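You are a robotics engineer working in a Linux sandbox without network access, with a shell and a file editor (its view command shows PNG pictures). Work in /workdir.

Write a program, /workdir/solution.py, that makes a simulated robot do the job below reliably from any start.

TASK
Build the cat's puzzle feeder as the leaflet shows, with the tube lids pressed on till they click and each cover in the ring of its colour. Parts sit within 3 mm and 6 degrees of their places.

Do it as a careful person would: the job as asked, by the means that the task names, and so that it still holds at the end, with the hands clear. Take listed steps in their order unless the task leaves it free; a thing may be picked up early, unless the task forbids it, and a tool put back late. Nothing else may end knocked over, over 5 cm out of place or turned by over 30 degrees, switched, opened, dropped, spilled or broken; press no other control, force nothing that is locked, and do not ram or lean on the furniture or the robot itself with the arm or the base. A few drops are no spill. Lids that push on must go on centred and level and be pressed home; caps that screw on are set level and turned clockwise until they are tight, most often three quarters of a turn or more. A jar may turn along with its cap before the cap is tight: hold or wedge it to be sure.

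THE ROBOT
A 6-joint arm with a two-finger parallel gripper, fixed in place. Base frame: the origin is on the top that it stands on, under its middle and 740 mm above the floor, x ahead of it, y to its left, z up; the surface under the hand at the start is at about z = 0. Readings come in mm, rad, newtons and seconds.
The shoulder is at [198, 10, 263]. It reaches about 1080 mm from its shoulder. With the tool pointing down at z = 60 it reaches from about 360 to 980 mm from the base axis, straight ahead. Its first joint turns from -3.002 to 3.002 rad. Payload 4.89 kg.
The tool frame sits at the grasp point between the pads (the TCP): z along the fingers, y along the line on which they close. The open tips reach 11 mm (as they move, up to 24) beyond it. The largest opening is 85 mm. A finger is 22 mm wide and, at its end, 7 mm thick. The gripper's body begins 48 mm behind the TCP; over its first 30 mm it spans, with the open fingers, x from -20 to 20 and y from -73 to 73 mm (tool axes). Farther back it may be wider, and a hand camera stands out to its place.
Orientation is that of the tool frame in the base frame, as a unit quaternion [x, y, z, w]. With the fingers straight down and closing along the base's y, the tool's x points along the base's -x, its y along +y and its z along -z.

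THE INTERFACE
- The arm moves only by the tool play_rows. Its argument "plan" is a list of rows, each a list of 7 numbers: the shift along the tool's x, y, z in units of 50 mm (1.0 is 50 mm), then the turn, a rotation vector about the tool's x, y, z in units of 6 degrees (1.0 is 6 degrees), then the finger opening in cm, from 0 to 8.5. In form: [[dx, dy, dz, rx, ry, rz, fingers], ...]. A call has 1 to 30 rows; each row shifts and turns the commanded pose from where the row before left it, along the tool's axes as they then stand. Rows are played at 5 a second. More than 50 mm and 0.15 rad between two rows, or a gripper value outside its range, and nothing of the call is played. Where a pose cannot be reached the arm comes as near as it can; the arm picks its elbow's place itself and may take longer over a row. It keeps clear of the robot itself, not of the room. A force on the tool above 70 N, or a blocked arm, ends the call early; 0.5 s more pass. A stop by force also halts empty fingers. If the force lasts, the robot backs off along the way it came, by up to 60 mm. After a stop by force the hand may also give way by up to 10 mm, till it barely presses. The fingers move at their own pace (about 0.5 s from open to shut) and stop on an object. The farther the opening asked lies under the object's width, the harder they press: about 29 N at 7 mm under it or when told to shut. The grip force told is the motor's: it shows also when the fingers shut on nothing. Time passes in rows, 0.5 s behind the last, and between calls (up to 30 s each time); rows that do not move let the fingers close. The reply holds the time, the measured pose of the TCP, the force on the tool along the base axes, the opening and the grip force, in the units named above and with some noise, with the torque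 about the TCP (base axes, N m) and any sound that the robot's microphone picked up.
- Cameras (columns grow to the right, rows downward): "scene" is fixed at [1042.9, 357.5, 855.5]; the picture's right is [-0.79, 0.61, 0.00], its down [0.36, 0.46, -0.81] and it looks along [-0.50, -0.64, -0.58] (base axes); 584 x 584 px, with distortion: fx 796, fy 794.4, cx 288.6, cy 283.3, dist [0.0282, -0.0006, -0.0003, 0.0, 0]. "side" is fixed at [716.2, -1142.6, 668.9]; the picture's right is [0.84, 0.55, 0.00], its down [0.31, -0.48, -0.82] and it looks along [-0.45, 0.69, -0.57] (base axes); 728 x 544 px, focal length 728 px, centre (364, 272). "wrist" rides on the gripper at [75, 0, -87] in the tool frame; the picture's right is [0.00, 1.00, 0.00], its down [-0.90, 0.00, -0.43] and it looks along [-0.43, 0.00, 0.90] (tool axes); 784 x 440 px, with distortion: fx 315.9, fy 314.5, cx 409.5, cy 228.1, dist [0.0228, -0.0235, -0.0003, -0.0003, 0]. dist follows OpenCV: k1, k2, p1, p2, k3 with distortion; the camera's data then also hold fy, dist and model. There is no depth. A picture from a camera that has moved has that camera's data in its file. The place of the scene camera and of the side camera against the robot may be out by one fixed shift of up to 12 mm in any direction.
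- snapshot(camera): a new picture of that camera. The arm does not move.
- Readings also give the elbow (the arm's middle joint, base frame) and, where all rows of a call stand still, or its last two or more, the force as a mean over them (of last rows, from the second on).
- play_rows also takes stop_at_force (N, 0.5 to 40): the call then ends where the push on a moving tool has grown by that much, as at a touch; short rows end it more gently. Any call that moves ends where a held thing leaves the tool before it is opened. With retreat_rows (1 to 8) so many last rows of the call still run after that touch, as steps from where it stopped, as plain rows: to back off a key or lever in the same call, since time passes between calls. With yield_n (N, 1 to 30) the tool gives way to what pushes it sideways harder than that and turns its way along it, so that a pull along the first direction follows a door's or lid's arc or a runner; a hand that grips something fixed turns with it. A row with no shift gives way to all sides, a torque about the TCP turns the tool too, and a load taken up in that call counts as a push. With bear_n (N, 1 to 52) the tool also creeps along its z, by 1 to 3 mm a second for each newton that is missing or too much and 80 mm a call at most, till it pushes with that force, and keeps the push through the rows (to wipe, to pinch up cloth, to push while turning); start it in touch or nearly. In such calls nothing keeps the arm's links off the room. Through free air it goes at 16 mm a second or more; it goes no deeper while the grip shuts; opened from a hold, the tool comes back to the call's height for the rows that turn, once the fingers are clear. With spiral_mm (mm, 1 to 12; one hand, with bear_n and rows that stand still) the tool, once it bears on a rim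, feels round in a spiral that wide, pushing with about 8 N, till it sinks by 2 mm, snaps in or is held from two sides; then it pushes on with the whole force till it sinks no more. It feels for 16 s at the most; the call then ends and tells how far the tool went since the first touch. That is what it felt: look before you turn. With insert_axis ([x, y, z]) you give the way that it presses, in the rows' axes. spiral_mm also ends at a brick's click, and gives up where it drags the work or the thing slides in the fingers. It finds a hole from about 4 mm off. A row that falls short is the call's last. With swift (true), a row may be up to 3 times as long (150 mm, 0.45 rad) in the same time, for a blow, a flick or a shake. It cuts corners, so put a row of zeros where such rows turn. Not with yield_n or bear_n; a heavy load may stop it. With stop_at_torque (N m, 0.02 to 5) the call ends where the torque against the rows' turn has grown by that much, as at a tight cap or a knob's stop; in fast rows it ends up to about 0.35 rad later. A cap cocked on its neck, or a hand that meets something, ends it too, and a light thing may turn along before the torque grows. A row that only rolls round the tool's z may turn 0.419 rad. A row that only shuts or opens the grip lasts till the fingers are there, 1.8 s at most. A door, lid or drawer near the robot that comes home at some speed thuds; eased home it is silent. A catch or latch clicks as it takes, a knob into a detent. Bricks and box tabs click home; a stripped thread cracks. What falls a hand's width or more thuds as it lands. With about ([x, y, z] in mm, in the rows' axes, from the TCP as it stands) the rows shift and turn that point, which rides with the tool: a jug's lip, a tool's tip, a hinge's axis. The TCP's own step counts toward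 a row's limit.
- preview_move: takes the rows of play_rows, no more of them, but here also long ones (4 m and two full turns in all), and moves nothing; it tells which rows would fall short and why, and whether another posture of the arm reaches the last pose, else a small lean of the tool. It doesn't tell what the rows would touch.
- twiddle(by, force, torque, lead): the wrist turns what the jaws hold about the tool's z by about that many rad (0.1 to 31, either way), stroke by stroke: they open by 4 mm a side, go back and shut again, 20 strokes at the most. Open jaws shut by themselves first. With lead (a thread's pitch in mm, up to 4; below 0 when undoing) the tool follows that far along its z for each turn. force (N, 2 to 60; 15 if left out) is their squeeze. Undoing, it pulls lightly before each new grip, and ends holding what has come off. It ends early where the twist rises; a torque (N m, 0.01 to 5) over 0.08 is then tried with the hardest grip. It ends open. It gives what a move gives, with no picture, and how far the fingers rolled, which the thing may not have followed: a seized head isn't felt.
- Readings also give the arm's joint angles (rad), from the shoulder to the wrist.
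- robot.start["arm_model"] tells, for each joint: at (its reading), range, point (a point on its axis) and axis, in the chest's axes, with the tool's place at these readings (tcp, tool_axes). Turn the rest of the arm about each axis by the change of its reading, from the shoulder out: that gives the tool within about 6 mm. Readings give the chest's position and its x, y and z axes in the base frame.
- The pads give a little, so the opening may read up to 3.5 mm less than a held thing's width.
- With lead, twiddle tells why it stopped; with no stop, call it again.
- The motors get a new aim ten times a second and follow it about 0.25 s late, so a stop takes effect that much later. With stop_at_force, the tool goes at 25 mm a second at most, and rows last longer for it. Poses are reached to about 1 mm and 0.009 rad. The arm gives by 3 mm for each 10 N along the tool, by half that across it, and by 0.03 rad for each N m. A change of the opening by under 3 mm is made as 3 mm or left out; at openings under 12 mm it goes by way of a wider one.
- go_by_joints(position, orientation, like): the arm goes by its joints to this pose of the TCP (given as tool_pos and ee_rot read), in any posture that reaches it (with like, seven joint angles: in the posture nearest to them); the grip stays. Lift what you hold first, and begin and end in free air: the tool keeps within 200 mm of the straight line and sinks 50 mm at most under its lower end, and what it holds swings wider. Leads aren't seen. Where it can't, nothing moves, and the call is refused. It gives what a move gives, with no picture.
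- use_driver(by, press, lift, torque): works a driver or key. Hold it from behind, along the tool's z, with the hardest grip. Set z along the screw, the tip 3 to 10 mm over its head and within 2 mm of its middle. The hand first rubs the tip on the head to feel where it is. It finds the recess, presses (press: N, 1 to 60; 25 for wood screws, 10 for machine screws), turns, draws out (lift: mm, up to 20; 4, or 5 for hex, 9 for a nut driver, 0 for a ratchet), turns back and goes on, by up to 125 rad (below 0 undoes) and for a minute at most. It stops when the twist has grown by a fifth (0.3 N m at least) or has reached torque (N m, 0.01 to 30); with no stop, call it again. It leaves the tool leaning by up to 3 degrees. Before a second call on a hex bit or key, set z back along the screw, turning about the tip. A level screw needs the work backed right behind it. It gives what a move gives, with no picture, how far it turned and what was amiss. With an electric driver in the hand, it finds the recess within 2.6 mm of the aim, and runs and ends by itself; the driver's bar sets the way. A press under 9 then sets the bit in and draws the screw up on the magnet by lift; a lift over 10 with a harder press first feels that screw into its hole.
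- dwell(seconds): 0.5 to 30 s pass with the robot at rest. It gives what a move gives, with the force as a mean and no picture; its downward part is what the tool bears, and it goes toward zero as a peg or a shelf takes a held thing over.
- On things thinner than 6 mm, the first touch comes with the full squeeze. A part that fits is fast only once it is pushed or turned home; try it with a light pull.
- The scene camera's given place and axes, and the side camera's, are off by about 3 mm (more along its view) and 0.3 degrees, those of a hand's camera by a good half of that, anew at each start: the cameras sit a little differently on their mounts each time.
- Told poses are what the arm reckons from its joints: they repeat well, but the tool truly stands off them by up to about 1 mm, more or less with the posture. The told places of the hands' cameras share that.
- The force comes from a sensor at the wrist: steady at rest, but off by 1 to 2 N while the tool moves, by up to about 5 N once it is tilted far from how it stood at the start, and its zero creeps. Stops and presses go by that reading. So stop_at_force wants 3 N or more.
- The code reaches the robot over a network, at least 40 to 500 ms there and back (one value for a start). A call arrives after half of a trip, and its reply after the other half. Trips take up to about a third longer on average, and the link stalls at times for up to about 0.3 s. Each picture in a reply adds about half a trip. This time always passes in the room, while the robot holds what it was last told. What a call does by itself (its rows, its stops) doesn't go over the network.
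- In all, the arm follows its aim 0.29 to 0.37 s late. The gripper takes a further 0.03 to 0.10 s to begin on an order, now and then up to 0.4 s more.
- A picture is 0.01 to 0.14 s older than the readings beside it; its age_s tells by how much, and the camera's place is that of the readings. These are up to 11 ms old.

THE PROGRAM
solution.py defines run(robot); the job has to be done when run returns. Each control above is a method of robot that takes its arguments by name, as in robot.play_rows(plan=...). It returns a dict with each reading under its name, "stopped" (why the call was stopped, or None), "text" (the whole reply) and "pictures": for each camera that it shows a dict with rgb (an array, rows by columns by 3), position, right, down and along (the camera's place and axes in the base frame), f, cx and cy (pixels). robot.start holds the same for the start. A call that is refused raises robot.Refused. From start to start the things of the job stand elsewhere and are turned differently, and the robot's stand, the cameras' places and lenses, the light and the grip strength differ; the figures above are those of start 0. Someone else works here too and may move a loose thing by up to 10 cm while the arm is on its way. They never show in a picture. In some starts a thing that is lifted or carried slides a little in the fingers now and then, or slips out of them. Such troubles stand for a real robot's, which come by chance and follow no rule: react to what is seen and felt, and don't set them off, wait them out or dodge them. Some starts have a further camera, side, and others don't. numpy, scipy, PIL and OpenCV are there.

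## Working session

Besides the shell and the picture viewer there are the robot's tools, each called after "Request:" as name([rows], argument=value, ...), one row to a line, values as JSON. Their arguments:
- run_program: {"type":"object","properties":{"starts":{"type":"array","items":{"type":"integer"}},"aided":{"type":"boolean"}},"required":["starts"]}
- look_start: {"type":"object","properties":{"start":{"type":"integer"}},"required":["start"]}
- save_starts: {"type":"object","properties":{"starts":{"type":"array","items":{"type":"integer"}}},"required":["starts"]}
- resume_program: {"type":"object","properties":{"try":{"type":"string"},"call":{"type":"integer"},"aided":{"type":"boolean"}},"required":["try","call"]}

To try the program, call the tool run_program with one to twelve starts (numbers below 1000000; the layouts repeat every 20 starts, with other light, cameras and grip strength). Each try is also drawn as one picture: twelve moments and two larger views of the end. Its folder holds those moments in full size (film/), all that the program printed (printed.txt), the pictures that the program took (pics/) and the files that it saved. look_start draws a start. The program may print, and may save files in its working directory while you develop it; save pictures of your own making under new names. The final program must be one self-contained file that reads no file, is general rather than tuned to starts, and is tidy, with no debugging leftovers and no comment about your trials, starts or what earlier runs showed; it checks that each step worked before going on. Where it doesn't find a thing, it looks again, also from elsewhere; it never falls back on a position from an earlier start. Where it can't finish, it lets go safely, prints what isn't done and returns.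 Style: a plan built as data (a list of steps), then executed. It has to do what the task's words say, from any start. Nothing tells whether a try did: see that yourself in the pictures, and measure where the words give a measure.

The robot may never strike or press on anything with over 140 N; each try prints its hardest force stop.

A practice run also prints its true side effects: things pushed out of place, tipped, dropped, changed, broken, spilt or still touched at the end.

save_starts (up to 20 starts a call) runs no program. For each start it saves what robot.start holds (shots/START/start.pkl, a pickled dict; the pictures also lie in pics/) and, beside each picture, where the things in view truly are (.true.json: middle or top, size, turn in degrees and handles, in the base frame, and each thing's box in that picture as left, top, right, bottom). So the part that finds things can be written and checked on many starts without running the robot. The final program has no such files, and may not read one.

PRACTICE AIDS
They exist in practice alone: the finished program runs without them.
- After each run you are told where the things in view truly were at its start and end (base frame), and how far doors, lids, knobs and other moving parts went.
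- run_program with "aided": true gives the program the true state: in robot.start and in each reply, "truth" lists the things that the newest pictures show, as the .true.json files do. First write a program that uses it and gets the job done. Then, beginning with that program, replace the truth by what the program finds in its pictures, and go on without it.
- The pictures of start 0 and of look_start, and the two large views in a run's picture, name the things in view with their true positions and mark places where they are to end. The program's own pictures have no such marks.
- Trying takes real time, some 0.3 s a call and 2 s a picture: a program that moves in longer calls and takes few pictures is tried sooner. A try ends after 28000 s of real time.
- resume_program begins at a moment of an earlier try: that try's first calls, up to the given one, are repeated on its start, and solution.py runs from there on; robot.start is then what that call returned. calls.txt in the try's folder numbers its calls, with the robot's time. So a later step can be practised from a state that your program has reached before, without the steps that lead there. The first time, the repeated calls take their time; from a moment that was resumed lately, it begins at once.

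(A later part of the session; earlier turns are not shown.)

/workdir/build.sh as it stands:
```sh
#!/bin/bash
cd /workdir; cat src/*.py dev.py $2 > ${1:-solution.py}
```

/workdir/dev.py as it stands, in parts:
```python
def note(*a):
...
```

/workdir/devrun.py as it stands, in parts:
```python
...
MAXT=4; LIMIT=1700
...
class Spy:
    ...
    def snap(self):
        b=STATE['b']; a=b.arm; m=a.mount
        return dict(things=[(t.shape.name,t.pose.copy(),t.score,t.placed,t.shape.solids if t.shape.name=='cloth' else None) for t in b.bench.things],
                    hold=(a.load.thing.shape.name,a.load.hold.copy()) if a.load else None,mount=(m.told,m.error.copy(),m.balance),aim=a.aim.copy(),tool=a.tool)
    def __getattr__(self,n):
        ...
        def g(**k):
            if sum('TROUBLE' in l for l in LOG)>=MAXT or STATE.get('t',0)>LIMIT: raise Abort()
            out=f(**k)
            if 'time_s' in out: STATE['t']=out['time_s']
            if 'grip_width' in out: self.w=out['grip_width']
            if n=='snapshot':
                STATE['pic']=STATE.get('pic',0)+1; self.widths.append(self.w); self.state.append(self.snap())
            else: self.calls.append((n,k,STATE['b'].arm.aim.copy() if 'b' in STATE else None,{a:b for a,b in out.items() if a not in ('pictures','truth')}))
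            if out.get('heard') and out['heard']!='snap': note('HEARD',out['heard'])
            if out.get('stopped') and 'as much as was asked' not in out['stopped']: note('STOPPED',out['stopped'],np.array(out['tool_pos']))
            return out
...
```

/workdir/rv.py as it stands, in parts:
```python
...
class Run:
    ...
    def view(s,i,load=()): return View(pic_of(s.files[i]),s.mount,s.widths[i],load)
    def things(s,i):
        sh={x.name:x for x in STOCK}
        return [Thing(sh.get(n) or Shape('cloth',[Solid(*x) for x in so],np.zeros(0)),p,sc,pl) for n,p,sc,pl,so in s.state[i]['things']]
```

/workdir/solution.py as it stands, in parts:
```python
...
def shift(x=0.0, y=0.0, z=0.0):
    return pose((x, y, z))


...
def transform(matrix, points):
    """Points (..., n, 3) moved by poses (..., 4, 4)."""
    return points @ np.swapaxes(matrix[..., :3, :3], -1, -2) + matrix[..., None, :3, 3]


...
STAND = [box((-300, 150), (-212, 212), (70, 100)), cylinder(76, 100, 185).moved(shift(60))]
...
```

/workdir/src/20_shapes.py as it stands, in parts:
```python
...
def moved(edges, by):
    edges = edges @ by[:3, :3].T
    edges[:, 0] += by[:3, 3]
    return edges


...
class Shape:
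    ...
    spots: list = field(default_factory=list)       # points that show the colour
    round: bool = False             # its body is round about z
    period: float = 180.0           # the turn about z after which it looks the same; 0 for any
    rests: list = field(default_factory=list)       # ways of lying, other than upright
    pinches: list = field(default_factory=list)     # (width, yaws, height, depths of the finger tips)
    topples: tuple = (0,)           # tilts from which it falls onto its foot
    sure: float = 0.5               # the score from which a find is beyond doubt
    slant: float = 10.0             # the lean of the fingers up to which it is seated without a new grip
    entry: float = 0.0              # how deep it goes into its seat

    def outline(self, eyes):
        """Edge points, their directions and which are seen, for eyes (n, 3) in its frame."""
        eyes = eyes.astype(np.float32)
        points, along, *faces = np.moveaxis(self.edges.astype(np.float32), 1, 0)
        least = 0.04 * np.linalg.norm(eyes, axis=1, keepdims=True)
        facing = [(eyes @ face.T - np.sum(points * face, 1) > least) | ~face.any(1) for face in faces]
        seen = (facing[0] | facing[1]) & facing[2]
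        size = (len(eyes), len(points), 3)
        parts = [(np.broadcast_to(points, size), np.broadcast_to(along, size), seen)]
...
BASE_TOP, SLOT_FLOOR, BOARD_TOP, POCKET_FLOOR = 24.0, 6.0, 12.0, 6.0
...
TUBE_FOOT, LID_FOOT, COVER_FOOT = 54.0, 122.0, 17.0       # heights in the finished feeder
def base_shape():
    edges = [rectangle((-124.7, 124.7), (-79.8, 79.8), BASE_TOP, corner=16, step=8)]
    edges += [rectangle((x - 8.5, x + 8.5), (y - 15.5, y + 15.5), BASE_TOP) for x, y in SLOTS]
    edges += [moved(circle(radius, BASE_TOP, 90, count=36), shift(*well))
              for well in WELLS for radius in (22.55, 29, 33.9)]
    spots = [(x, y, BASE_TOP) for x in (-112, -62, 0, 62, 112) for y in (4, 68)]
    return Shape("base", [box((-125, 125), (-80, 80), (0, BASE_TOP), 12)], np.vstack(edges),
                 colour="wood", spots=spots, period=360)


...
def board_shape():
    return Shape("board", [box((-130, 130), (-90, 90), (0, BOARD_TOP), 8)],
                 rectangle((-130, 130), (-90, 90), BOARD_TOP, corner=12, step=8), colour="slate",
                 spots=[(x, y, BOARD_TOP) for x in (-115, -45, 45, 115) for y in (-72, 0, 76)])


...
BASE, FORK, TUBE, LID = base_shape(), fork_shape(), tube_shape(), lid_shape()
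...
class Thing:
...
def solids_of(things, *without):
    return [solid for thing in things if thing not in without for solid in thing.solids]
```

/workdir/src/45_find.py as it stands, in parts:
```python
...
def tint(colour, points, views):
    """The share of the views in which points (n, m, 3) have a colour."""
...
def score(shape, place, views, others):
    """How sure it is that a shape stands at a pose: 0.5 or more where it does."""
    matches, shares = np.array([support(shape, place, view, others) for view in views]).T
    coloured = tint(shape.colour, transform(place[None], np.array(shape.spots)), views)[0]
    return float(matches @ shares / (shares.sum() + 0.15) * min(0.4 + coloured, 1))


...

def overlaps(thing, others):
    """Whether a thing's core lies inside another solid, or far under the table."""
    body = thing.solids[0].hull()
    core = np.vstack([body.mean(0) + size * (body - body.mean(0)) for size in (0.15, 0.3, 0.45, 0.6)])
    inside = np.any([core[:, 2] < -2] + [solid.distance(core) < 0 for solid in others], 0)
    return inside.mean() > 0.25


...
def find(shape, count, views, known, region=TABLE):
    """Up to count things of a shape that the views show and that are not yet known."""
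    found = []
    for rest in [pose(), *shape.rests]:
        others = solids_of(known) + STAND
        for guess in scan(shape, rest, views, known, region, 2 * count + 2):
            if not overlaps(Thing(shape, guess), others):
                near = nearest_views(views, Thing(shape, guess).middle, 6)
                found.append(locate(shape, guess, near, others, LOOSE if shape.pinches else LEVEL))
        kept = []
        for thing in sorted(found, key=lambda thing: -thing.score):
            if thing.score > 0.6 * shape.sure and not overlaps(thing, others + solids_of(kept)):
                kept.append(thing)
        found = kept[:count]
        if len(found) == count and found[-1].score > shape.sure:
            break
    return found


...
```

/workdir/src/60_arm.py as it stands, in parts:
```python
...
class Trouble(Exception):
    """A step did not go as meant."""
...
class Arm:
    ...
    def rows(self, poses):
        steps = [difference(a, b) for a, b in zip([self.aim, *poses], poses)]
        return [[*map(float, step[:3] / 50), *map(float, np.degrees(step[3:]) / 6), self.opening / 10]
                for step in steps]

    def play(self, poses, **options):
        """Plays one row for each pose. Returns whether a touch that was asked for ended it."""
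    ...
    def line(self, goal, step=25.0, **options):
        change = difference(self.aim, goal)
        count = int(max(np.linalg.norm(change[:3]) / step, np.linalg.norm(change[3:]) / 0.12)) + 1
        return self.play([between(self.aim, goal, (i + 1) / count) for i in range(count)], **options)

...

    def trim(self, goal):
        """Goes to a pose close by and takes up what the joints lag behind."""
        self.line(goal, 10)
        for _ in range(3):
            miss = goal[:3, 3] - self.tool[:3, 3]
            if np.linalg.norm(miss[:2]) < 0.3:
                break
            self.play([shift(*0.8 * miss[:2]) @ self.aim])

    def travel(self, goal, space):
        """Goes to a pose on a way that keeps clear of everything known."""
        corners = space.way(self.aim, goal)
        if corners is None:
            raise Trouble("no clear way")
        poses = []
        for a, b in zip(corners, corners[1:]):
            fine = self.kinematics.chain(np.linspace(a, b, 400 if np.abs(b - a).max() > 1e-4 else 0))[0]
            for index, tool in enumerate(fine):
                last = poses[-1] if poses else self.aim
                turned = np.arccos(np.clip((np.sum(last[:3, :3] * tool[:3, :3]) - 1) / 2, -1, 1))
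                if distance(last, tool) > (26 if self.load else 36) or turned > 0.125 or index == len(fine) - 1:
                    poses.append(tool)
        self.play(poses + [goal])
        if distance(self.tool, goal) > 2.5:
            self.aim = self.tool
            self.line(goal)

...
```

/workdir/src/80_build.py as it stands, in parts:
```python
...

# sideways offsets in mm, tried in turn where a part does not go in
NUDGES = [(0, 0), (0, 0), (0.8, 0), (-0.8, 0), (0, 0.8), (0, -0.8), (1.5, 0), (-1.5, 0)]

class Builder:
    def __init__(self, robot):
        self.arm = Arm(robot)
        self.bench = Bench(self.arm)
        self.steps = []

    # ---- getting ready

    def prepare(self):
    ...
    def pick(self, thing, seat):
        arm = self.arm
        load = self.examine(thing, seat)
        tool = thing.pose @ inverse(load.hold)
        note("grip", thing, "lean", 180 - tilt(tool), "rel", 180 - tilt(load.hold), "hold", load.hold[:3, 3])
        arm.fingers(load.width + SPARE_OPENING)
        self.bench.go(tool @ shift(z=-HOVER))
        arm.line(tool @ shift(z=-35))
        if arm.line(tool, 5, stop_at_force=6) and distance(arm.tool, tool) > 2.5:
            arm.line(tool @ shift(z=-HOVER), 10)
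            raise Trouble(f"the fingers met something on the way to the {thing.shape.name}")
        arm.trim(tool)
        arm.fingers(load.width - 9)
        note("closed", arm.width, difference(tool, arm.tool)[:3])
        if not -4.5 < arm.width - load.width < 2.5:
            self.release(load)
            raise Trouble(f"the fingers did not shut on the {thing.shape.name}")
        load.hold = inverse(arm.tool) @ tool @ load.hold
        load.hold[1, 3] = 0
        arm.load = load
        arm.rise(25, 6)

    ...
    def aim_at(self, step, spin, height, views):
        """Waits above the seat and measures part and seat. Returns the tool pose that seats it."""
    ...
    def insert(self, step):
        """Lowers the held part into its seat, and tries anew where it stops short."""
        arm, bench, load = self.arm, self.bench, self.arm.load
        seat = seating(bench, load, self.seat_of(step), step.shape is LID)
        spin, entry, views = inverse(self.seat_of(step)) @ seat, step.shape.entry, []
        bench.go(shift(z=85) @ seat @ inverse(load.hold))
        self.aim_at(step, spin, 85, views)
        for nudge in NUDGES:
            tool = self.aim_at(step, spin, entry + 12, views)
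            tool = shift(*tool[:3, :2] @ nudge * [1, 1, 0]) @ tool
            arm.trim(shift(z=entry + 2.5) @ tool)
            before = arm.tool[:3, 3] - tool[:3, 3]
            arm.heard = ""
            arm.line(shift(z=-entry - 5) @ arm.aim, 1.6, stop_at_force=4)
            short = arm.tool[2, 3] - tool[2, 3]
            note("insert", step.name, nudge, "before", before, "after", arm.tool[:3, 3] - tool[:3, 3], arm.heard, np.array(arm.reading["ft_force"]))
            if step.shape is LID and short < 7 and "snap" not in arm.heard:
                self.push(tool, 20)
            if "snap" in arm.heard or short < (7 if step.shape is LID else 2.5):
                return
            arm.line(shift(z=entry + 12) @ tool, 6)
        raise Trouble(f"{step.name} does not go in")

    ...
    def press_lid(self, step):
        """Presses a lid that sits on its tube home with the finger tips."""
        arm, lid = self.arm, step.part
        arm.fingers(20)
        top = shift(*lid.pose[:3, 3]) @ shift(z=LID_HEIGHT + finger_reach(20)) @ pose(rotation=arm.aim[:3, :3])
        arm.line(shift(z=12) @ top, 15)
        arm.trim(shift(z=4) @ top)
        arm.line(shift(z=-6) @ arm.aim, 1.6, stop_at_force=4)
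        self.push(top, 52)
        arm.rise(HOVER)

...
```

```bash
cd /workdir; cut -c1-170 runs/011_start0/log.txt
```

```text
arrive t1.9 aim [ 330. -520.  300.] err [ 0.7 -0.4 -0.5] rot(mrad) [2. 2. 0.] q [-1.321, 0.244, 0.0, 1.674, 1.916, 1.573, -1.321]
zero t3.1 aim [ 330. -520.  300.] err [ 0.2 -0.3 -0.3] rot(mrad) [0. 0. 0.] q [-1.323, 0.243, 0.0, 1.677, 1.92, 1.571, -1.323]
zero t4.3 aim [ 330. -520.  300.] err [ 0.2 -0.3 -0.3] rot(mrad) [0. 0. 0.] q [-1.323, 0.243, 0.0, 1.676, 1.92, 1.571, -1.323]
zero t5.4 aim [ 330. -520.  300.] err [ 0.2 -0.3 -0.3] rot(mrad) [0. 0. 0.] q [-1.323, 0.243, 0.0, 1.676, 1.92, 1.571, -1.323]
dwell t7.2 aim [ 330. -520.  300.] err [ 0.2 -0.3 -0.4] rot(mrad) [0. 0. 0.] q [-1.323, 0.243, 0.0, 1.676, 1.92, 1.571, -1.323]
dwell t9.1 aim [ 330. -520.  300.] err [ 0.2 -0.3 -0.3] rot(mrad) [0. 0. 0.] q [-1.323, 0.243, 0.0, 1.676, 1.92, 1.571, -1.323]
dwell t10.9 aim [ 330. -520.  300.] err [ 0.2 -0.3 -0.3] rot(mrad) [0. 0. 0.] q [-1.323, 0.243, 0.0, 1.676, 1.92, 1.571, -1.323]
x+ t12.2 aim [ 330.25 -520.    300.  ] err [-0.05 -0.3  -0.3 ] rot(mrad) [0. 0. 0.] q [-1.323, 0.243, 0.0, 1.676, 1.92, 1.571, -1.323]
x+ t13.4 aim [ 330.5 -520.   300. ] err [-0.3 -0.3 -0.4] rot(mrad) [0. 0. 0.] q [-1.323, 0.243, 0.0, 1.676, 1.92, 1.571, -1.323]
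x+ t14.6 aim [ 330.75 -520.    300.  ] err [-0.55 -0.3  -0.3 ] rot(mrad) [0. 0. 0.] q [-1.323, 0.243, 0.0, 1.676, 1.92, 1.571, -1.323]
x+ t15.8 aim [ 331. -520.  300.] err [-0.8 -0.3 -0.4] rot(mrad) [0. 0. 0.] q [-1.323, 0.243, 0.0, 1.676, 1.92, 1.571, -1.323]
x+ t16.9 aim [ 331.25 -520.    300.  ] err [ 0.45  0.   -0.4 ] rot(mrad) [0. 0. 0.] q [-1.319, 0.244, 0.0, 1.676, 1.918, 1.571, -1.319]
x+ t18.1 aim [ 331.5 -520.   300. ] err [ 0.2  0.  -0.4] rot(mrad) [0. 0. 0.] q [-1.319, 0.244, 0.0, 1.676, 1.918, 1.571, -1.319]
x+ t19.3 aim [ 331.75 -520.    300.  ] err [-0.05  0.   -0.4 ] rot(mrad) [0. 0. 0.] q [-1.319, 0.244, 0.0, 1.676, 1.918, 1.571, -1.319]
x+ t20.5 aim [ 332. -520.  300.] err [-0.3  0.  -0.4] rot(mrad) [0. 0. 0.] q [-1.319, 0.244, 0.0, 1.676, 1.918, 1.571, -1.319]
x+ t21.6 aim [ 332.25 -520.    300.  ] err [-0.55  0.   -0.4 ] rot(mrad) [0. 0. 0.] q [-1.319, 0.244, 0.0, 1.676, 1.918, 1.571, -1.319]
x+ t22.8 aim [ 332.5 -520.   300. ] err [-0.8  0.  -0.4] rot(mrad) [0. 0. 0.] q [-1.319, 0.244, 0.0, 1.676, 1.918, 1.571, -1.319]
x- t23.9 aim [ 332.25 -520.    300.  ] err [-0.55  0.   -0.4 ] rot(mrad) [0. 0. 0.] q [-1.319, 0.244, 0.0, 1.676, 1.918, 1.571, -1.319]
x- t25.1 aim [ 332. -520.  300.] err [-0.3  0.  -0.4] rot(mrad) [0. 0. 0.] q [-1.319, 0.244, 0.0, 1.676, 1.918, 1.571, -1.319]
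x- t26.3 aim [ 331.75 -520.    300.  ] err [-0.05  0.   -0.4 ] rot(mrad) [0. 0. 0.] q [-1.319, 0.244, 0.0, 1.676, 1.918, 1.571, -1.319]
x- t27.4 aim [ 331.5 -520.   300. ] err [ 0.2  0.  -0.4] rot(mrad) [0. 0. 0.] q [-1.319, 0.244, 0.0, 1.676, 1.918, 1.571, -1.319]
x- t28.6 aim [ 331.25 -520.    300.  ] err [ 0.45  0.   -0.4 ] rot(mrad) [0. 0. 0.] q [-1.319, 0.244, 0.0, 1.676, 1.918, 1.571, -1.319]
x- t29.8 aim [ 331. -520.  300.] err [ 0.7  0.  -0.4] rot(mrad) [0. 0. 0.] q [-1.319, 0.244, 0.0, 1.676, 1.918, 1.571, -1.319]
x- t30.9 aim [ 330.75 -520.    300.  ] err [-0.65 -0.4  -0.6 ] rot(mrad) [0. 0. 0.] q [-1.323, 0.243, 0.0, 1.677, 1.92, 1.571, -1.323]
x- t32.1 aim [ 330.5 -520.   300. ] err [-0.3 -0.4 -0.6] rot(mrad) [0. 0. 0.] q [-1.323, 0.243, 0.0, 1.677, 1.92, 1.571, -1.323]
x- t33.3 aim [ 330.25 -520.    300.  ] err [-0.05 -0.4  -0.6 ] rot(mrad) [0. 0. 0.] q [-1.323, 0.243, 0.0, 1.677, 1.92, 1.571, -1.323]
x- t34.5 aim [ 330. -520.  300.] err [ 0.2 -0.4 -0.6] rot(mrad) [0. 0. 0.] q [-1.323, 0.243, 0.0, 1.677, 1.92, 1.571, -1.323]
y+ t35.6 aim [ 330.   -519.75  300.  ] err [ 0.2  -0.65 -0.6 ] rot(mrad) [0. 0. 0.] q [-1.323, 0.243, 0.0, 1.677, 1.92, 1.571, -1.323]
y+ t36.8 aim [ 330.  -519.5  300. ] err [ 0.2 -0.9 -0.6] rot(mrad) [0. 0. 0.] q [-1.323, 0.243, 0.0, 1.677, 1.92, 1.571, -1.323]
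y+ t37.9 aim [ 330.   -519.25  300.  ] err [ 0.2  -1.15 -0.6 ] rot(mrad) [0. 0. 0.] q [-1.323, 0.243, 0.0, 1.677, 1.92, 1.571, -1.323]
y+ t39.1 aim [ 330. -519.  300.] err [ 0.2 -1.4 -0.6] rot(mrad) [0. 0. 0.] q [-1.323, 0.243, 0.0, 1.677, 1.92, 1.571, -1.323]
y+ t40.3 aim [ 330.   -518.75  300.  ] err [ 0.1   0.05 -0.6 ] rot(mrad) [0. 0. 0.] q [-1.321, 0.241, 0.0, 1.681, 1.92, 1.571, -1.323]
y+ t41.5 aim [ 330.  -518.5  300. ] err [ 0.1 -0.3 -0.6] rot(mrad) [0. 0. 0.] q [-1.323, 0.241, 0.0, 1.681, 1.92, 1.571, -1.323]
y+ t42.7 aim [ 330.   -518.25  300.  ] err [ 0.1  -0.55 -0.6 ] rot(mrad) [0. 0. 0.] q [-1.323, 0.241, 0.0, 1.681, 1.92, 1.571, -1.323]
y+ t43.9 aim [ 330. -518.  300.] err [ 0.1 -0.8 -0.6] rot(mrad) [0. 0. 0.] q [-1.323, 0.241, 0.0, 1.681, 1.92, 1.571, -1.323]
y+ t45.0 aim [ 330.   -517.75  300.  ] err [ 0.1  -1.05 -0.6 ] rot(mrad) [0. 0. 0.] q [-1.323, 0.241, 0.0, 1.681, 1.92, 1.571, -1.323]
y+ t46.2 aim [ 330.  -517.5  300. ] err [ 0.1 -1.3 -0.6] rot(mrad) [0. 0. 0.] q [-1.323, 0.241, 0.0, 1.681, 1.92, 1.571, -1.323]
y- t47.4 aim [ 330.   -517.75  300.  ] err [ 0.1  -1.05 -0.6 ] rot(mrad) [0. 0. 0.] q [-1.323, 0.241, 0.0, 1.681, 1.92, 1.571, -1.323]
y- t48.5 aim [ 330. -518.  300.] err [ 0.1 -0.8 -0.6] rot(mrad) [0. 0. 0.] q [-1.323, 0.241, 0.0, 1.681, 1.92, 1.571, -1.323]
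y- t49.7 aim [ 330.   -518.25  300.  ] err [ 0.1  -0.55 -0.6 ] rot(mrad) [0. 0. 0.] q [-1.323, 0.241, 0.0, 1.681, 1.92, 1.571, -1.323]
y- t50.9 aim [ 330.  -518.5  300. ] err [ 0.1 -0.3 -0.6] rot(mrad) [0. 0. 0.] q [-1.323, 0.241, 0.0, 1.681, 1.92, 1.571, -1.323]
y- t52.1 aim [ 330.   -518.75  300.  ] err [ 0.1  -0.05 -0.6 ] rot(mrad) [0. 0. 0.] q [-1.323, 0.241, 0.0, 1.681, 1.92, 1.571, -1.323]
y- t53.2 aim [ 330. -519.  300.] err [ 0.1  0.2 -0.6] rot(mrad) [0. 0. 0.] q [-1.323, 0.241, 0.0, 1.681, 1.92, 1.571, -1.323]
y- t54.4 aim [ 330.   -519.25  300.  ] err [ 0.1   0.45 -0.6 ] rot(mrad) [0. 0. 0.] q [-1.323, 0.241, 0.0, 1.681, 1.92, 1.571, -1.323]
y- t55.5 aim [ 330.  -519.5  300. ] err [ 0.4 -0.7 -0.8] rot(mrad) [0. 0. 0.] q [-1.323, 0.243, 0.0, 1.677, 1.92, 1.571, -1.323]
y- t56.7 aim [ 330.   -519.75  300.  ] err [ 0.4  -0.45 -0.7 ] rot(mrad) [0. 0. 0.] q [-1.323, 0.243, 0.0, 1.677, 1.92, 1.571, -1.323]
y- t57.8 aim [ 330. -520.  300.] err [ 0.4 -0.2 -0.8] rot(mrad) [0. 0. 0.] q [-1.323, 0.243, 0.0, 1.677, 1.92, 1.571, -1.323]
z- t59.0 aim [ 330. -520.  298.] err [ 0.3 -0.2 -0.5] rot(mrad) [0. 0. 0.] q [-1.323, 0.244, 0.0, 1.679, 1.923, 1.571, -1.323]
z- t60.1 aim [ 330. -520.  296.] err [ 0.4 -0.1 -0.5] rot(mrad) [0. 0. 0.] q [-1.323, 0.246, 0.0, 1.682, 1.929, 1.571, -1.323]
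z- t61.3 aim [ 330. -520.  294.] err [ 0.2 -0.2 -0.6] rot(mrad) [0. 0. 0.] q [-1.323, 0.248, 0.0, 1.686, 1.934, 1.571, -1.323]
z- t62.5 aim [ 330. -520.  292.] err [ 0.2 -0.2 -0.4] rot(mrad) [0. 0. 0.] q [-1.323, 0.25, 0.0, 1.689, 1.939, 1.571, -1.323]
z- t63.6 aim [ 330. -520.  290.] err [ 0.2  0.  -0.4] rot(mrad) [0. 0. 0.] q [-1.323, 0.251, 0.0, 1.693, 1.944, 1.571, -1.323]
z- t64.7 aim [ 330. -520.  288.] err [ 0.2 -0.2 -0.5] rot(mrad) [0. 0. 0.] q [-1.323, 0.253, 0.0, 1.696, 1.95, 1.571, -1.323]
z- t65.9 aim [ 330. -520.  286.] err [ 0.2 -0.1 -0.3] rot(mrad) [0. 0. 0.] q [-1.323, 0.255, 0.0, 1.7, 1.955, 1.571, -1.323]
z- t67.1 aim [ 330. -520.  284.] err [ 0.3 -0.1 -0.2] rot(mrad) [0. 0. 0.] q [-1.323, 0.257, 0.0, 1.702, 1.958, 1.571, -1.323]
z- t68.2 aim [ 330. -520.  282.] err [ 0.1 -0.1 -0.4] rot(mrad) [0. 0. 0.] q [-1.323, 0.258, 0.0, 1.705, 1.963, 1.571, -1.323]
z- t69.4 aim [ 330. -520.  280.] err [ 0.1  0.  -0.6] rot(mrad) [0. 0. 0.] q [-1.323, 0.26, 0.0, 1.709, 1.969, 1.571, -1.323]
z- t70.6 aim [ 330. -520.  278.] err [ 0.1 -0.1 -0.6] rot(mrad) [0. 0. 0.] q [-1.323, 0.262, 0.0, 1.712, 1.974, 1.571, -1.323]
z- t71.7 aim [ 330. -520.  276.] err [ 0.3  0.  -0.4] rot(mrad) [0. 0. 0.] q [-1.323, 0.264, 0.0, 1.716, 1.979, 1.571, -1.323]
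z-8 t73.9 aim [ 330. -520.  268.] err [ 0.3 -0.4 -0.1] rot(mrad) [0. 0. 0.] q [-1.323, 0.272, 0.0, 1.726, 1.998, 1.571, -1.323]
z-8 t76.0 aim [ 330. -520.  260.] err [ 0.1 -0.1  0.1] rot(mrad) [0. 0. 0.] q [-1.323, 0.279, 0.0, 1.738, 2.018, 1.571, -1.323]
z-8 t78.0 aim [ 330. -520.  252.] err [ 0.3  0.  -0.2] rot(mrad) [0. 0. 0.] q [-1.323, 0.288, 0.0, 1.751, 2.037, 1.571, -1.323]
z-8 t80.1 aim [ 330. -520.  244.] err [ 0.5 -0.4  0.4] rot(mrad) [0. 0. 0.] q [-1.323, 0.297, 0.0, 1.759, 2.056, 1.571, -1.323]
z-8 fast t81.3 aim [ 330. -520.  236.] err [ 0.4 -0.2  0.1] rot(mrad) [2. 0. 0.] q [-1.321, 0.307, 0.0, 1.77, 2.075, 1.571, -1.323]
z-8 fast t82.5 aim [ 330. -520.  228.] err [ 0.4 -0.3  0.1] rot(mrad) [0. 0. 0.] q [-1.321, 0.316, 0.0, 1.78, 2.096, 1.571, -1.323]
z-8 fast t83.6 aim [ 330. -520.  220.] err [ 0.5 -0.6  1. ] rot(mrad) [0. 0. 0.] q [-1.323, 0.325, 0.0, 1.789, 2.115, 1.571, -1.323]
z-8 fast t84.8 aim [ 330. -520.  212.] err [ 0.4 -0.4  0.3] rot(mrad) [2. 0. 0.] q [-1.321, 0.335, 0.0, 1.799, 2.135, 1.571, -1.323]
time_s: 84.8
tool_pos: [330.4, -520.4, 212.3]
ee_rot: [0.0, 1.0, 0.001, 0.0]
ft_force: [-0.4, -0.4, -0.7]
ft_torque: [0.02, -0.07, -0.01]
grip_width: 85.2
finger_force: 0.1
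joint angles: [-1.321, 0.335, 0.0, 1.799, 2.135, 1.571, -1.323]
elbow: [100.9, -134.0, 663.9]
joints allow a turn about the tool's z of: [4.363, -1.745]
chest position: [0.2, 0.0, 262.9]
chest axes: [[1.0, 0.0, 0.0], [0.0, 1.0, 0.0], [0.0, 0.0, 1.0]]
```

```bash
cd /workdir
python - <<'EOF'
import re
def sub(f,a,b,c=1):
    s=open(f).read(); assert a in s,(f,a); open(f,'w').write(s.replace(a,b) if c==0 else s.replace(a,b,c))
s=open('src/60_arm.py').read()
i=s.index('    def trim('); j=s.index('    def travel(')
s=s[:i]+'''    def feel(self, force, width):
        """Presses down and feels round in a spiral till the held part sinks in."""
        down = list(map(float, -self.aim[2, :3]))
        self.reading = self.robot.play_rows(plan=self.rows([self.aim] * 3), bear_n=force, spiral_mm=width, insert_axis=down)
        self.heard += str(self.reading.get("heard", ""))
        note("feel", self.reading["stopped"], self.tool[:3, 3] - self.aim[:3, 3], np.array(self.reading["ft_force"]), self.heard, [l for l in self.reading["text"].split("\\n")[9:] if "chest" not in l])
        self.aim = self.tool
        self.play([self.aim])
        note("after feel", self.tool[:3, 3] - self.aim[:3, 3], np.array(self.reading["ft_force"]))

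'''+s[j:]
open('src/60_arm.py','w').write(s)
sub('src/80_build.py','        arm.trim(tool)\n','')
sub('src/80_build.py','arm.trim(shift(z=4) @ top)','arm.line(shift(z=4) @ top)')
s=open('src/80_build.py').read()
i=s.index('        for nudge in NUDGES:'); j=s.index('        raise Trouble(f"{step.name} does not go in")')
s=s[:i]+'''        for attempt in range(3):
            tool = self.aim_at(step, spin, entry + 12, views)
            tool = shift(*OFF.get(step.name, (0, 0)) if attempt == 0 else (0, 0)) @ tool
            arm.line(shift(z=entry + 6) @ tool)
            before = arm.tool[:3, 3] - tool[:3, 3]
            arm.heard = ""
            arm.line(shift(z=-3) @ tool, 1.6, stop_at_force=4)
            short = arm.tool[2, 3] - tool[2, 3]
            note("insert", step.name, "before", before, "after", arm.tool[:3, 3] - tool[:3, 3], arm.heard, np.array(arm.reading["ft_force"]))
            if 2.5 < short < entry + 4 and "snap" not in arm.heard:
                arm.feel(16 if step.shape is LID else 10, 4)
                short = arm.tool[2, 3] - tool[2, 3]
                note("felt", arm.tool[:3, 3] - tool[:3, 3])
            if "snap" in arm.heard or short < (7 if step.shape is LID else 2.5):
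                return
            arm.line(shift(z=entry + 12) @ tool, 6)
'''+s[j:]
i=s.index('# sideways offsets'); j=s.index('class Builder')
s=s[:i]+s[j:]
open('src/80_build.py','w').write(s)
sub('src/20_shapes.py','    entry: float = 0.0              # how deep it goes into its seat\n','    entry: float = 0.0              # how deep it goes into its seat\n    recess: float = 0.0             # how deep other things may lie in it\n')
sub('src/20_shapes.py','colour="wood", spots=spots, period=360)','colour="wood", spots=spots, period=360, recess=BASE_TOP - COVER_FOOT)')
sub('src/20_shapes.py','for y in (-72, 0, 76)])','for y in (-72, 0, 76)],\n                 recess=BOARD_TOP - POCKET_FLOOR)')
sub('src/45_find.py','''def overlaps(thing, others):
    """Whether a thing's core lies inside another solid, or far under the table."""
''','''def overlaps(thing, others):
    """Whether a thing's core lies inside another thing, or under the table."""
    solids = [solid.moved(shift(z=-other.shape.recess)) for other in others for solid in other.solids] + STAND
''')
sub('src/45_find.py','for solid in others], 0)\n    return inside.mean()','for solid in solids], 0)\n    return inside.mean()')
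sub('src/45_find.py','if not overlaps(Thing(shape, guess), others):','if not overlaps(Thing(shape, guess), known):')
sub('src/45_find.py','not overlaps(thing, others + solids_of(kept))','not overlaps(thing, known + kept)')
sub('src/45_find.py','''    coloured = tint(shape.colour, transform(place[None], np.array(shape.spots)), views)[0]
''','''    spots = transform(place[None], np.array(shape.spots))
    coloured = 1.0 if shape.colour == "glass" else tint(shape.colour, spots, views)[0]
''')
sub('devrun.py',"self.state.append(self.snap())","self.state.append(dict(self.snap(),truth=out.get('truth')))")
EOF
cat >> dev.py <<'EOF'
OFF={}
EOF
cat > x2.py <<'EOF'
OFF={'fork 1':(2,0),'fork 2':(0,2.5),'fork 3':(-2.5,-2.5),'tube 1':(2.5,0),'tube 2':(0,2.5),'tube 3':(-2,-2),'lid 1':(1.5,0),'lid 2':(0,2.5),'green cover':(2,0),'red cover':(0,3)}
EOF
./build.sh solution.py "devrun.py x2.py"
```

```text
(no output)
```

Request:
run_program(starts=[0,1], aided=true)

```text
start 0: the program ran to its end; ended at 825 s after 365 calls; force stops 0; side effects: none; picture: runs/012_start0/film.png
truly, at the start (base frame, mm): puzzle feeder base middle [348.0, -506.0, 12.0], turned 90.0 degrees; bamboo fork middle [214.0, -865.0, 58.0], turned -177.0 degrees; bamboo fork middle [305.0, -815.0, 64.0], turned 90.0 degrees; bamboo fork middle [305.0, -755.0, 64.0], turned 90.0 degrees; bamboo fork middle [476.0, -652.0, 58.0], turned -85.0 degrees; treat tube middle [308.0, -292.0, 45.0], turned 90.0 degrees; treat tube middle [308.0, -204.0, 45.0], turned 90.0 degrees; treat tube middle [308.0, -116.0, 45.0], turned 90.0 degrees; blue well cover middle [203.0, -622.0, 20.0], turned -134.0 degrees; red well cover middle [389.0, -700.0, 26.0], turned 90.0 degrees; green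 well cover middle [118.0, -774.0, 20.0], turned -55.0 degrees; tube lid middle [527.0, -248.0, 7.0], turned 96.0 degrees; tube lid middle [433.0, -183.0, 19.0], turned -166.0 degrees; tube lid middle [410.0, -66.0, 15.0], turned -100.0 degrees; puzzle feeder leaflet middle [43.0, -506.0, 133.0], turned 91.0 degrees; feeder tube board middle [346.0, -204.0, 6.0], turned 90.0 degrees
truly, at the end (base frame, mm): puzzle feeder base middle [347.0, -507.0, 12.0], turned 91.0 degrees; bamboo fork middle [306.0, -415.0, 64.0], turned -89.0 degrees; bamboo fork middle [307.0, -477.0, 64.0], turned 91.0 degrees; bamboo fork middle [308.0, -600.0, 64.0], turned 91.0 degrees; bamboo fork middle [308.0, -539.0, 64.0], turned -89.0 degrees; treat tube middle [308.0, -569.0, 93.0], turned 90.0 degrees; treat tube middle [307.0, -508.0, 93.0], turned 90.0 degrees; treat tube middle [306.0, -447.0, 93.0], turned 90.0 degrees; blue well cover middle [203.0, -622.0, 20.0], turned -134.0 degrees; red well cover middle [389.0, -700.0, 26.0], turned 90.0 degrees; green well cover middle [100.0, -765.0, 20.0], turned -58.0 degrees; tube lid middle [310.0, -570.0, 133.0], turned -159.0 degrees; tube lid middle [307.0, -508.0, 128.0], turned 42.0 degrees; tube lid middle [305.0, -447.0, 133.0], turned -115.0 degrees; feeder fork board middle [345.0, -785.0, 6.0], turned 90.0 degrees; puzzle feeder leaflet middle [43.0, -506.0, 133.0], turned 91.0 degrees
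lid 1: stopped in row 3: the held thing left the tool; the commanded pose is now the measured one
lid 3: stopped in row 1: the held thing left the tool; the commanded pose is now the measured one
green cover: the part slipped out of the fingers
green cover: the green cover was not where it had been seen
ABORT

start 1: the program ran to its end; ended at 502 s after 186 calls; force stops 0; side effects: cat fork3 is still touched; picture: runs/012_start1/film.png
truly, at the start (base frame, mm): puzzle feeder base middle [370.0, -553.0, 12.0], turned 85.0 degrees; bamboo fork middle [209.0, -854.0, 58.0], turned -11.0 degrees; bamboo fork middle [305.0, -865.0, 64.0], turned 90.0 degrees; bamboo fork middle [305.0, -805.0, 64.0], turned 90.0 degrees; bamboo fork middle [580.0, -830.0, 58.0], turned 172.0 degrees; treat tube middle [543.0, -235.0, 39.0], turned -84.0 degrees; treat tube middle [307.0, -265.0, 45.0], turned 90.0 degrees; treat tube middle [205.0, -228.0, 39.0], turned 64.0 degrees; blue well cover middle [389.0, -835.0, 26.0], turned 90.0 degrees; red well cover middle [389.0, -750.0, 26.0], turned 90.0 degrees; green well cover middle [596.0, -696.0, 20.0], turned 60.0 degrees; tube lid middle [383.0, -331.0, 19.0], turned -95.0 degrees; tube lid middle [440.0, -253.0, 17.0], turned -162.0 degrees; tube lid middle [182.0, -141.0, 7.0], turned 159.0 degrees; feeder tube board middle [345.0, -265.0, 6.0], turned 90.0 degrees
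truly, at the end (base frame, mm): puzzle feeder base middle [369.0, -554.0, 12.0], turned 85.0 degrees; bamboo fork middle [332.0, -520.0, 64.0], turned 85.0 degrees; bamboo fork middle [327.0, -582.0, 64.0], turned 85.0 degrees; bamboo fork middle [322.0, -644.0, 64.0], turned 85.0 degrees; bamboo fork middle [340.0, -459.0, 207.0], turned 86.0 degrees; treat tube middle [543.0, -235.0, 39.0], turned -84.0 degrees; treat tube middle [307.0, -265.0, 45.0], turned 90.0 degrees; treat tube middle [205.0, -228.0, 39.0], turned 64.0 degrees; blue well cover middle [389.0, -835.0, 26.0], turned 90.0 degrees; red well cover middle [389.0, -750.0, 26.0], turned 90.0 degrees; green well cover middle [596.0, -696.0, 20.0], turned 60.0 degrees; tube lid middle [383.0, -331.0, 19.0], turned -95.0 degrees; tube lid middle [440.0, -253.0, 17.0], turned -162.0 degrees; tube lid middle [182.0, -141.0, 7.0], turned 159.0 degrees; feeder tube board middle [345.0, -265.0, 6.0], turned 90.0 degrees; puzzle feeder leaflet middle [46.0, -586.0, 133.0], turned 94.0 degrees
fork 4: fork 4 does not go in
fork 4: the base is not where it was
fork 4: the base is not where it was
fork 4: the base is not where it was
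ABORT
```

```bash
cd /workdir; grep -v "measure\|confirms\|in hand\|found" runs/012_start0/log.txt | cut -c1-420
```

```text
 102.9   43 p015 mount [-0.77  0.15 -3.1 ] [-0.3   0.02  0.08] 6
 102.9   43 p015 STEP fork 1 1
 115.4   44 p017 grip fork(304.5 -755.6 5.5 y90.1 t0.0 s0.74) lean 0.00 rel 0.00 hold [  0.    -0.   111.94]
 123.0   44 p017 closed 15.90 [-0.3  -0.19  1.16]
 137.5   45 p020 insert fork 1 before [-0.41  0.11 23.43] after [-0.61  0.11 16.13]  [-0.4 -0.2 -0.5]
 156.0   45 p020 feel None [ -1.71   2.11 -19.2 ] [ 0.4 -1.3  7.8]  ['elbow: [111.0, -232.8, 615.0]', "joints allow a turn about the tool's z of: [1.222, -4.712]", 'the tool went since the first touch: [-0.8, 2.1, -3.2]']
 157.2   45 p020 after feel [-0.1 -0.1  0. ] [ 0.3 -1.3  7.8]
 157.2   45 p020 felt [-1.81  2.01 -3.07]
 167.1   46 p022 in place fork 1 [-0.03 -0.48  0.21] 0.01 0.34
 167.1   46 p022 STEP fork 2 1
 178.5   47 p024 grip fork(475.0 -652.4 -1.0 y94.8 t0.0 s0.78) lean 0.01 rel 0.00 hold [  0.    -0.   111.94]
 185.9   47 p024 closed 15.90 [-0.52 -0.02  1.21]
 200.6   48 p027 insert fork 2 before [-0.37 -0.34 24.51] after [-0.77 -0.34 17.71]  [-0.5 -0.2  0.4]
 206.9   48 p027 after feel [0. 0. 0.] [-0.3  0.  -0.2]
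 206.9   48 p027 felt [ 0.53 -1.84 -0.19]
 215.3   48 p029 in place fork 2 [-0.48 -0.48  0.18] 0.00 -0.30
 215.3   48 p029 STEP fork 3 1
 223.7   49 p031 grip fork(304.7 -815.5 5.4 y90.0 t0.0 s0.73) lean 0.00 rel 0.00 hold [  0.    -0.   111.94]
 231.2   49 p031 closed 15.90 [ 0.87  0.06 -0.27]
 247.1   50 p034 insert fork 3 before [ 0.42 -0.25 23.23] after [ 0.52 -0.45 17.83]  [-0.7  0.5  0.2]
 264.7   50 p034 feel None [ 0.22 -1.35 -1.2 ] [-0.3  3.2  8.1]  ['elbow: [98.9, -146.9, 659.9]', "joints allow a turn about the tool's z of: [1.222, -4.712]", 'the tool went since the first touch: [-0.3, -0.4, -1.6]']
 265.9   50 p034 after feel [ 0.  -0.1  0. ] [-0.2  2.9  7.8]
 265.9   50 p034 felt [ 0.22 -1.45 16.63]
 272.4   51 p035 insert fork 3 before [-0.15 -0.25 21.27] after [-0.75 -0.05 18.27]  [-0.8 -0.3  0.1]
 290.0   51 p035 feel None [-1.25 -0.75 -3.4 ] [1.6 3.1 6.9]  ['elbow: [98.0, -146.0, 660.2]', "joints allow a turn about the tool's z of: [1.222, -4.712]", 'the tool went since the first touch: [-0.4, -0.3, -3.5]']
 291.2   51 p035 after feel [ 0.  -0.1  0. ] [1.  2.9 6.8]
 291.2   51 p035 felt [-1.25 -0.85 14.87]
 297.9   51 p036 insert fork 3 before [-0.35  0.31 20.78] after [-0.15  0.61 16.88]  [-0.4  0.1 -0.2]
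 302.5   51 p036 after feel [ 0.1 -0.1  0. ] [-0.3 -0.3  0.5]
 302.5   51 p036 felt [ 0.55 -0.09  0.28]
 310.6   51 p038 in place fork 3 [-0.3   0.06 -0.12] 0.00 0.54
 310.6   51 p038 STEP fork 4 1
 319.9   53 p040 grip fork(213.3 -865.9 -0.9 y3.0 t0.0 s0.77) lean 0.00 rel 0.00 hold [  0.     0.   111.94]
 327.9   53 p040 closed 15.90 [-0.3   0.35 -1.04]
 346.8   53 p043 insert fork 4 before [ 0.27 -0.29 23.6 ] after [0.27 0.11 0.3 ]  [-0.2 -0.8  0.9]
 355.2   54 p045 in place fork 4 [ 0.05 -0.49 -0.12] 0.00 0.03
 355.2   54 p045 STEP tube 1 1
 365.4   56 p047 grip tube(308.1 -292.2 5.6 y-90.2 t0.0 s0.62) lean 0.00 rel 0.00 hold [ 0.    0.   78.38]
 374.4   56 p047 closed 38.10 [0.21 0.61 0.17]
 391.6   57 p050 insert tube 1 before [ 0.82  0.49 20.13] after [ 0.52 -0.11  1.23]  [-0.2  0.2  0.1]
 399.9   58 p052 in place tube 1 [-1.13 -0.35 -0.07] 0.01 -0.10
 399.9   58 p052 STEP tube 2 1
 409.1   59 p054 grip tube(307.9 -204.1 6.2 y-89.9 t0.0 s0.63) lean 0.01 rel 0.00 hold [ 0.    0.   78.38]
 417.9   59 p054 closed 38.10 [-0.11 -0.01  0.33]
 435.1   61 p057 insert tube 2 before [-0.22  0.15 20.1 ] after [ 0.48 -0.15  0.5 ]  [-0.3  0.4  0.8]
 443.5   61 p059 in place tube 2 [ 0.4  -0.75 -0.11] 0.00 -0.83
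 443.5   61 p059 STEP tube 3 1
 452.8   63 p061 grip tube(308.0 -116.2 6.2 y-90.1 t0.0 s0.64) lean 0.01 rel 0.00 hold [ 0.    0.   78.38]
 460.7   63 p061 closed 38.10 [-0.05 -1.01 -0.32]
 476.8   64 p064 insert tube 3 before [ 0.16 -0.07 20.14] after [ 0.16 -0.27 13.64]  [-0.3  0.1  0.4]
 494.3   64 p064 feel None [ 1.06  0.23 -1.  ] [-0.7  0.3  5.7]  ['elbow: [95.0, -115.9, 670.1]', "joints allow a turn about the tool's z of: [2.793, -3.142]", 'the tool went since the first touch: [0.4, 1.1, -0.5]']
 495.4   64 p064 after feel [0. 0. 0.] [-0.4 -0.2  5.7]
 495.4   64 p064 felt [ 1.06  0.23 12.64]
 503.8   64 p065 insert tube 3 before [-0.44  0.71 17.07] after [-0.24  0.81  1.07]  [-1.  -0.2  0.7]
 512.1   65 p067 in place tube 3 [-1.07 -0.35 -0.28] 0.01 -0.33
 512.1   65 p067 STEP lid 1 1
 523.8   66 p069 grip lid(526.6 -248.7 -0.4 y0.0 t0.0 s0.86) lean 0.00 rel 0.00 hold [ 0.    0.   24.19]
 531.3   66 p069 closed 43.50 [ 0.41 -0.37  0.07]
 549.9   68 p072 insert lid 1 before [-0.24 -0.77 14.26] after [-0.44 -0.17  5.86]  [-1.1 -0.6  0.9]
 567.5   68 p072 feel None [-1.34 -4.97 -0.4 ] [-1.1  0.5  9.1]  ['elbow: [105.0, -199.1, 636.0]', "joints allow a turn about the tool's z of: [3.84, -2.094]", 'the tool went since the first touch: [-1.5, -3.3, -0.1]']
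 568.6   68 p072 after feel [ 0.   0.  -0.1] [-1.2  0.9  9.1]
 568.6   68 p072 felt [-1.34 -4.97  5.36]
 579.7   68 p072 push [-0.17 -0.18  0.14] [-1.   0.1  3.8] 
 580.8   68 p072 push [-0.17 -0.08 -0.46] [-1.4 -0.3  5. ] 
 582.0   68 p072 push [-0.47  0.02 -1.86] [ 0.2 -0.3  4.6] 
 583.2   68 p072 push [ 0.33  0.02 -2.06] [-0.7 -0.7  9. ] 
 584.4   68 p072 push [ 0.03 -0.28 -2.16] [ 0.2  0.4 11.3] 
 585.5   68 p072 push [ 0.13 -0.28 -2.36] [-0.2  0.4 15. ] 
 586.7   68 p072 push [ 0.23 -0.38 -2.36] [-0.2  0.5 17.4] 
 587.9   68 p072 push [ 0.53 -0.78 -2.46] [-0.6  0.7 19.8] 
 589.0   68 p072 push [ 0.63 -1.28 -2.56] [-0.8  0.9 23.6] 
 590.2   68 p072 push [ 0.23 -1.08 -2.56] [ 0.4  1.  26. ] 
 591.3   68 p072 push [ 0.03 -1.38 -2.66] [ 0.1  1.2 30.5] 
 593.2   68 p072 push [ 0.43 -1.88 -3.16] [-0.3  2.6 30.8] 
 595.0   68 p072 push [ 0.53 -2.48 -2.96] [-0.7  1.4 35.6] 
 596.2   68 p072 push [ 0.33 -2.18 -3.06] [-0.3  2.1 38.9] 
 597.3   68 p072 push [ 0.63 -2.58 -3.06] [-1.3  2.5 41.4] 
 598.5   68 p072 push [ 0.53 -2.78 -3.16] [-0.5  2.2 45.3] 
 599.7   68 p072 push [ 0.43 -3.18 -3.26] [-0.7  2.4 48. ] 
 600.9   68 p072 push [ 0.63 -3.28 -3.36] [-1.7  3.  52.1] 
 604.0   68 p072 STEP lid 2 1
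 614.6   69 p074 grip lid(432.6 -183.1 11.2 y0.0 t0.0 s0.83) lean 0.00 rel 0.00 hold [ 0.    0.   24.19]
 622.7   69 p074 closed 42.90 [0.15 0.44 0.48]
 640.8   70 p077 insert lid 2 before [ 0.03 -0.28 15.87] after [ 0.03 -0.18  9.87]  [-0.5 -0.2  1.9]
 656.2   70 p077 after feel [0.  0.  0.1] [-0.5  0.   1.5]
 656.2   70 p077 felt [ 3.13 -2.78 -0.23]
 664.5   71 p079 in place lid 2 [-0.02 -0.82 -0.33] 0.00 0.00
 664.5   71 p079 STEP lid 3 1
 673.9   72 p081 grip lid(408.9 -69.4 8.5 y-0.2 t22.1 s0.86) lean 22.10 rel 0.00 hold [ 0.   -0.   24.19]
 688.5   72 p081 closed 43.50 [-0.89 -0.63  0.31]
 705.1   73 p084 insert lid 3 before [ 0.3  -0.9  15.92] after [ 0.3  -0.9   9.52]  [-0.3  0.6 -0.4]
 723.0   73 p084 feel None [ 1.3 -0.8 -6.6] [0.8 0.5 7.8]  ['elbow: [94.8, -113.0, 670.8]', "joints allow a turn about the tool's z of: [5.934, 0.0]", 'the tool went since the first touch: [0.6, -0.3, -0.1]']
 724.2   73 p084 after feel [0. 0. 0.] [1.1 0.7 7.8]
 724.2   73 p084 felt [ 1.3  -0.8   2.92]
 735.1   73 p084 push [-0.48  0.18  0.77] [-0.4  0.4  5.1] 
 736.3   73 p084 push [-0.38 -0.22  0.57] [-0.4  0.8  7.7] 
 737.4   73 p084 push [-0.28  0.08  0.57] [-0.2  0.6 10.2] 
 738.6   73 p084 push [-0.28 -0.02  0.47] [ 0.   0.5 12.6] 
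 739.8   73 p084 push [-0.48 -0.62  0.27] [ 0.1  1.  16.6] 
 741.0   73 p084 push [-0.28 -0.62  0.17] [-0.4  1.  19.2] 
 742.1   73 p084 push [-0.08 -0.92  0.17] [-0.8  1.6 23.9] 
 743.3   73 p084 push [ 0.02 -1.32  0.07] [-0.7  2.1 26.5] 
 744.5   73 p084 push [-0.38 -1.32 -0.03] [-0.1  2.4 28.8] 
 746.5   73 p084 push [-0.38 -1.52 -0.43] [-0.5  1.8 32.2] 
 747.8   73 p084 STEP green cover 1
 761.6   74 p086 grip green cover(118.2 -774.4 -0.0 y-0.6 t0.0 s0.85) lean 22.50 rel 22.50 hold [-12.25   0.    44.45]
 769.2   74 p086 closed 17.70 [-0.7  -0.69  0.07]
 773.4   75 p087 TROUBLE the part slipped out of the fingers
 794.2   75 p090 STEP green cover 2
 824.8   77 p095 TROUBLE the green cover was not where it had been seen
 824.8   77 p095 STEP green cover 3
 824.8   78 p095 ABORT
 824.8   78 p095 END
```

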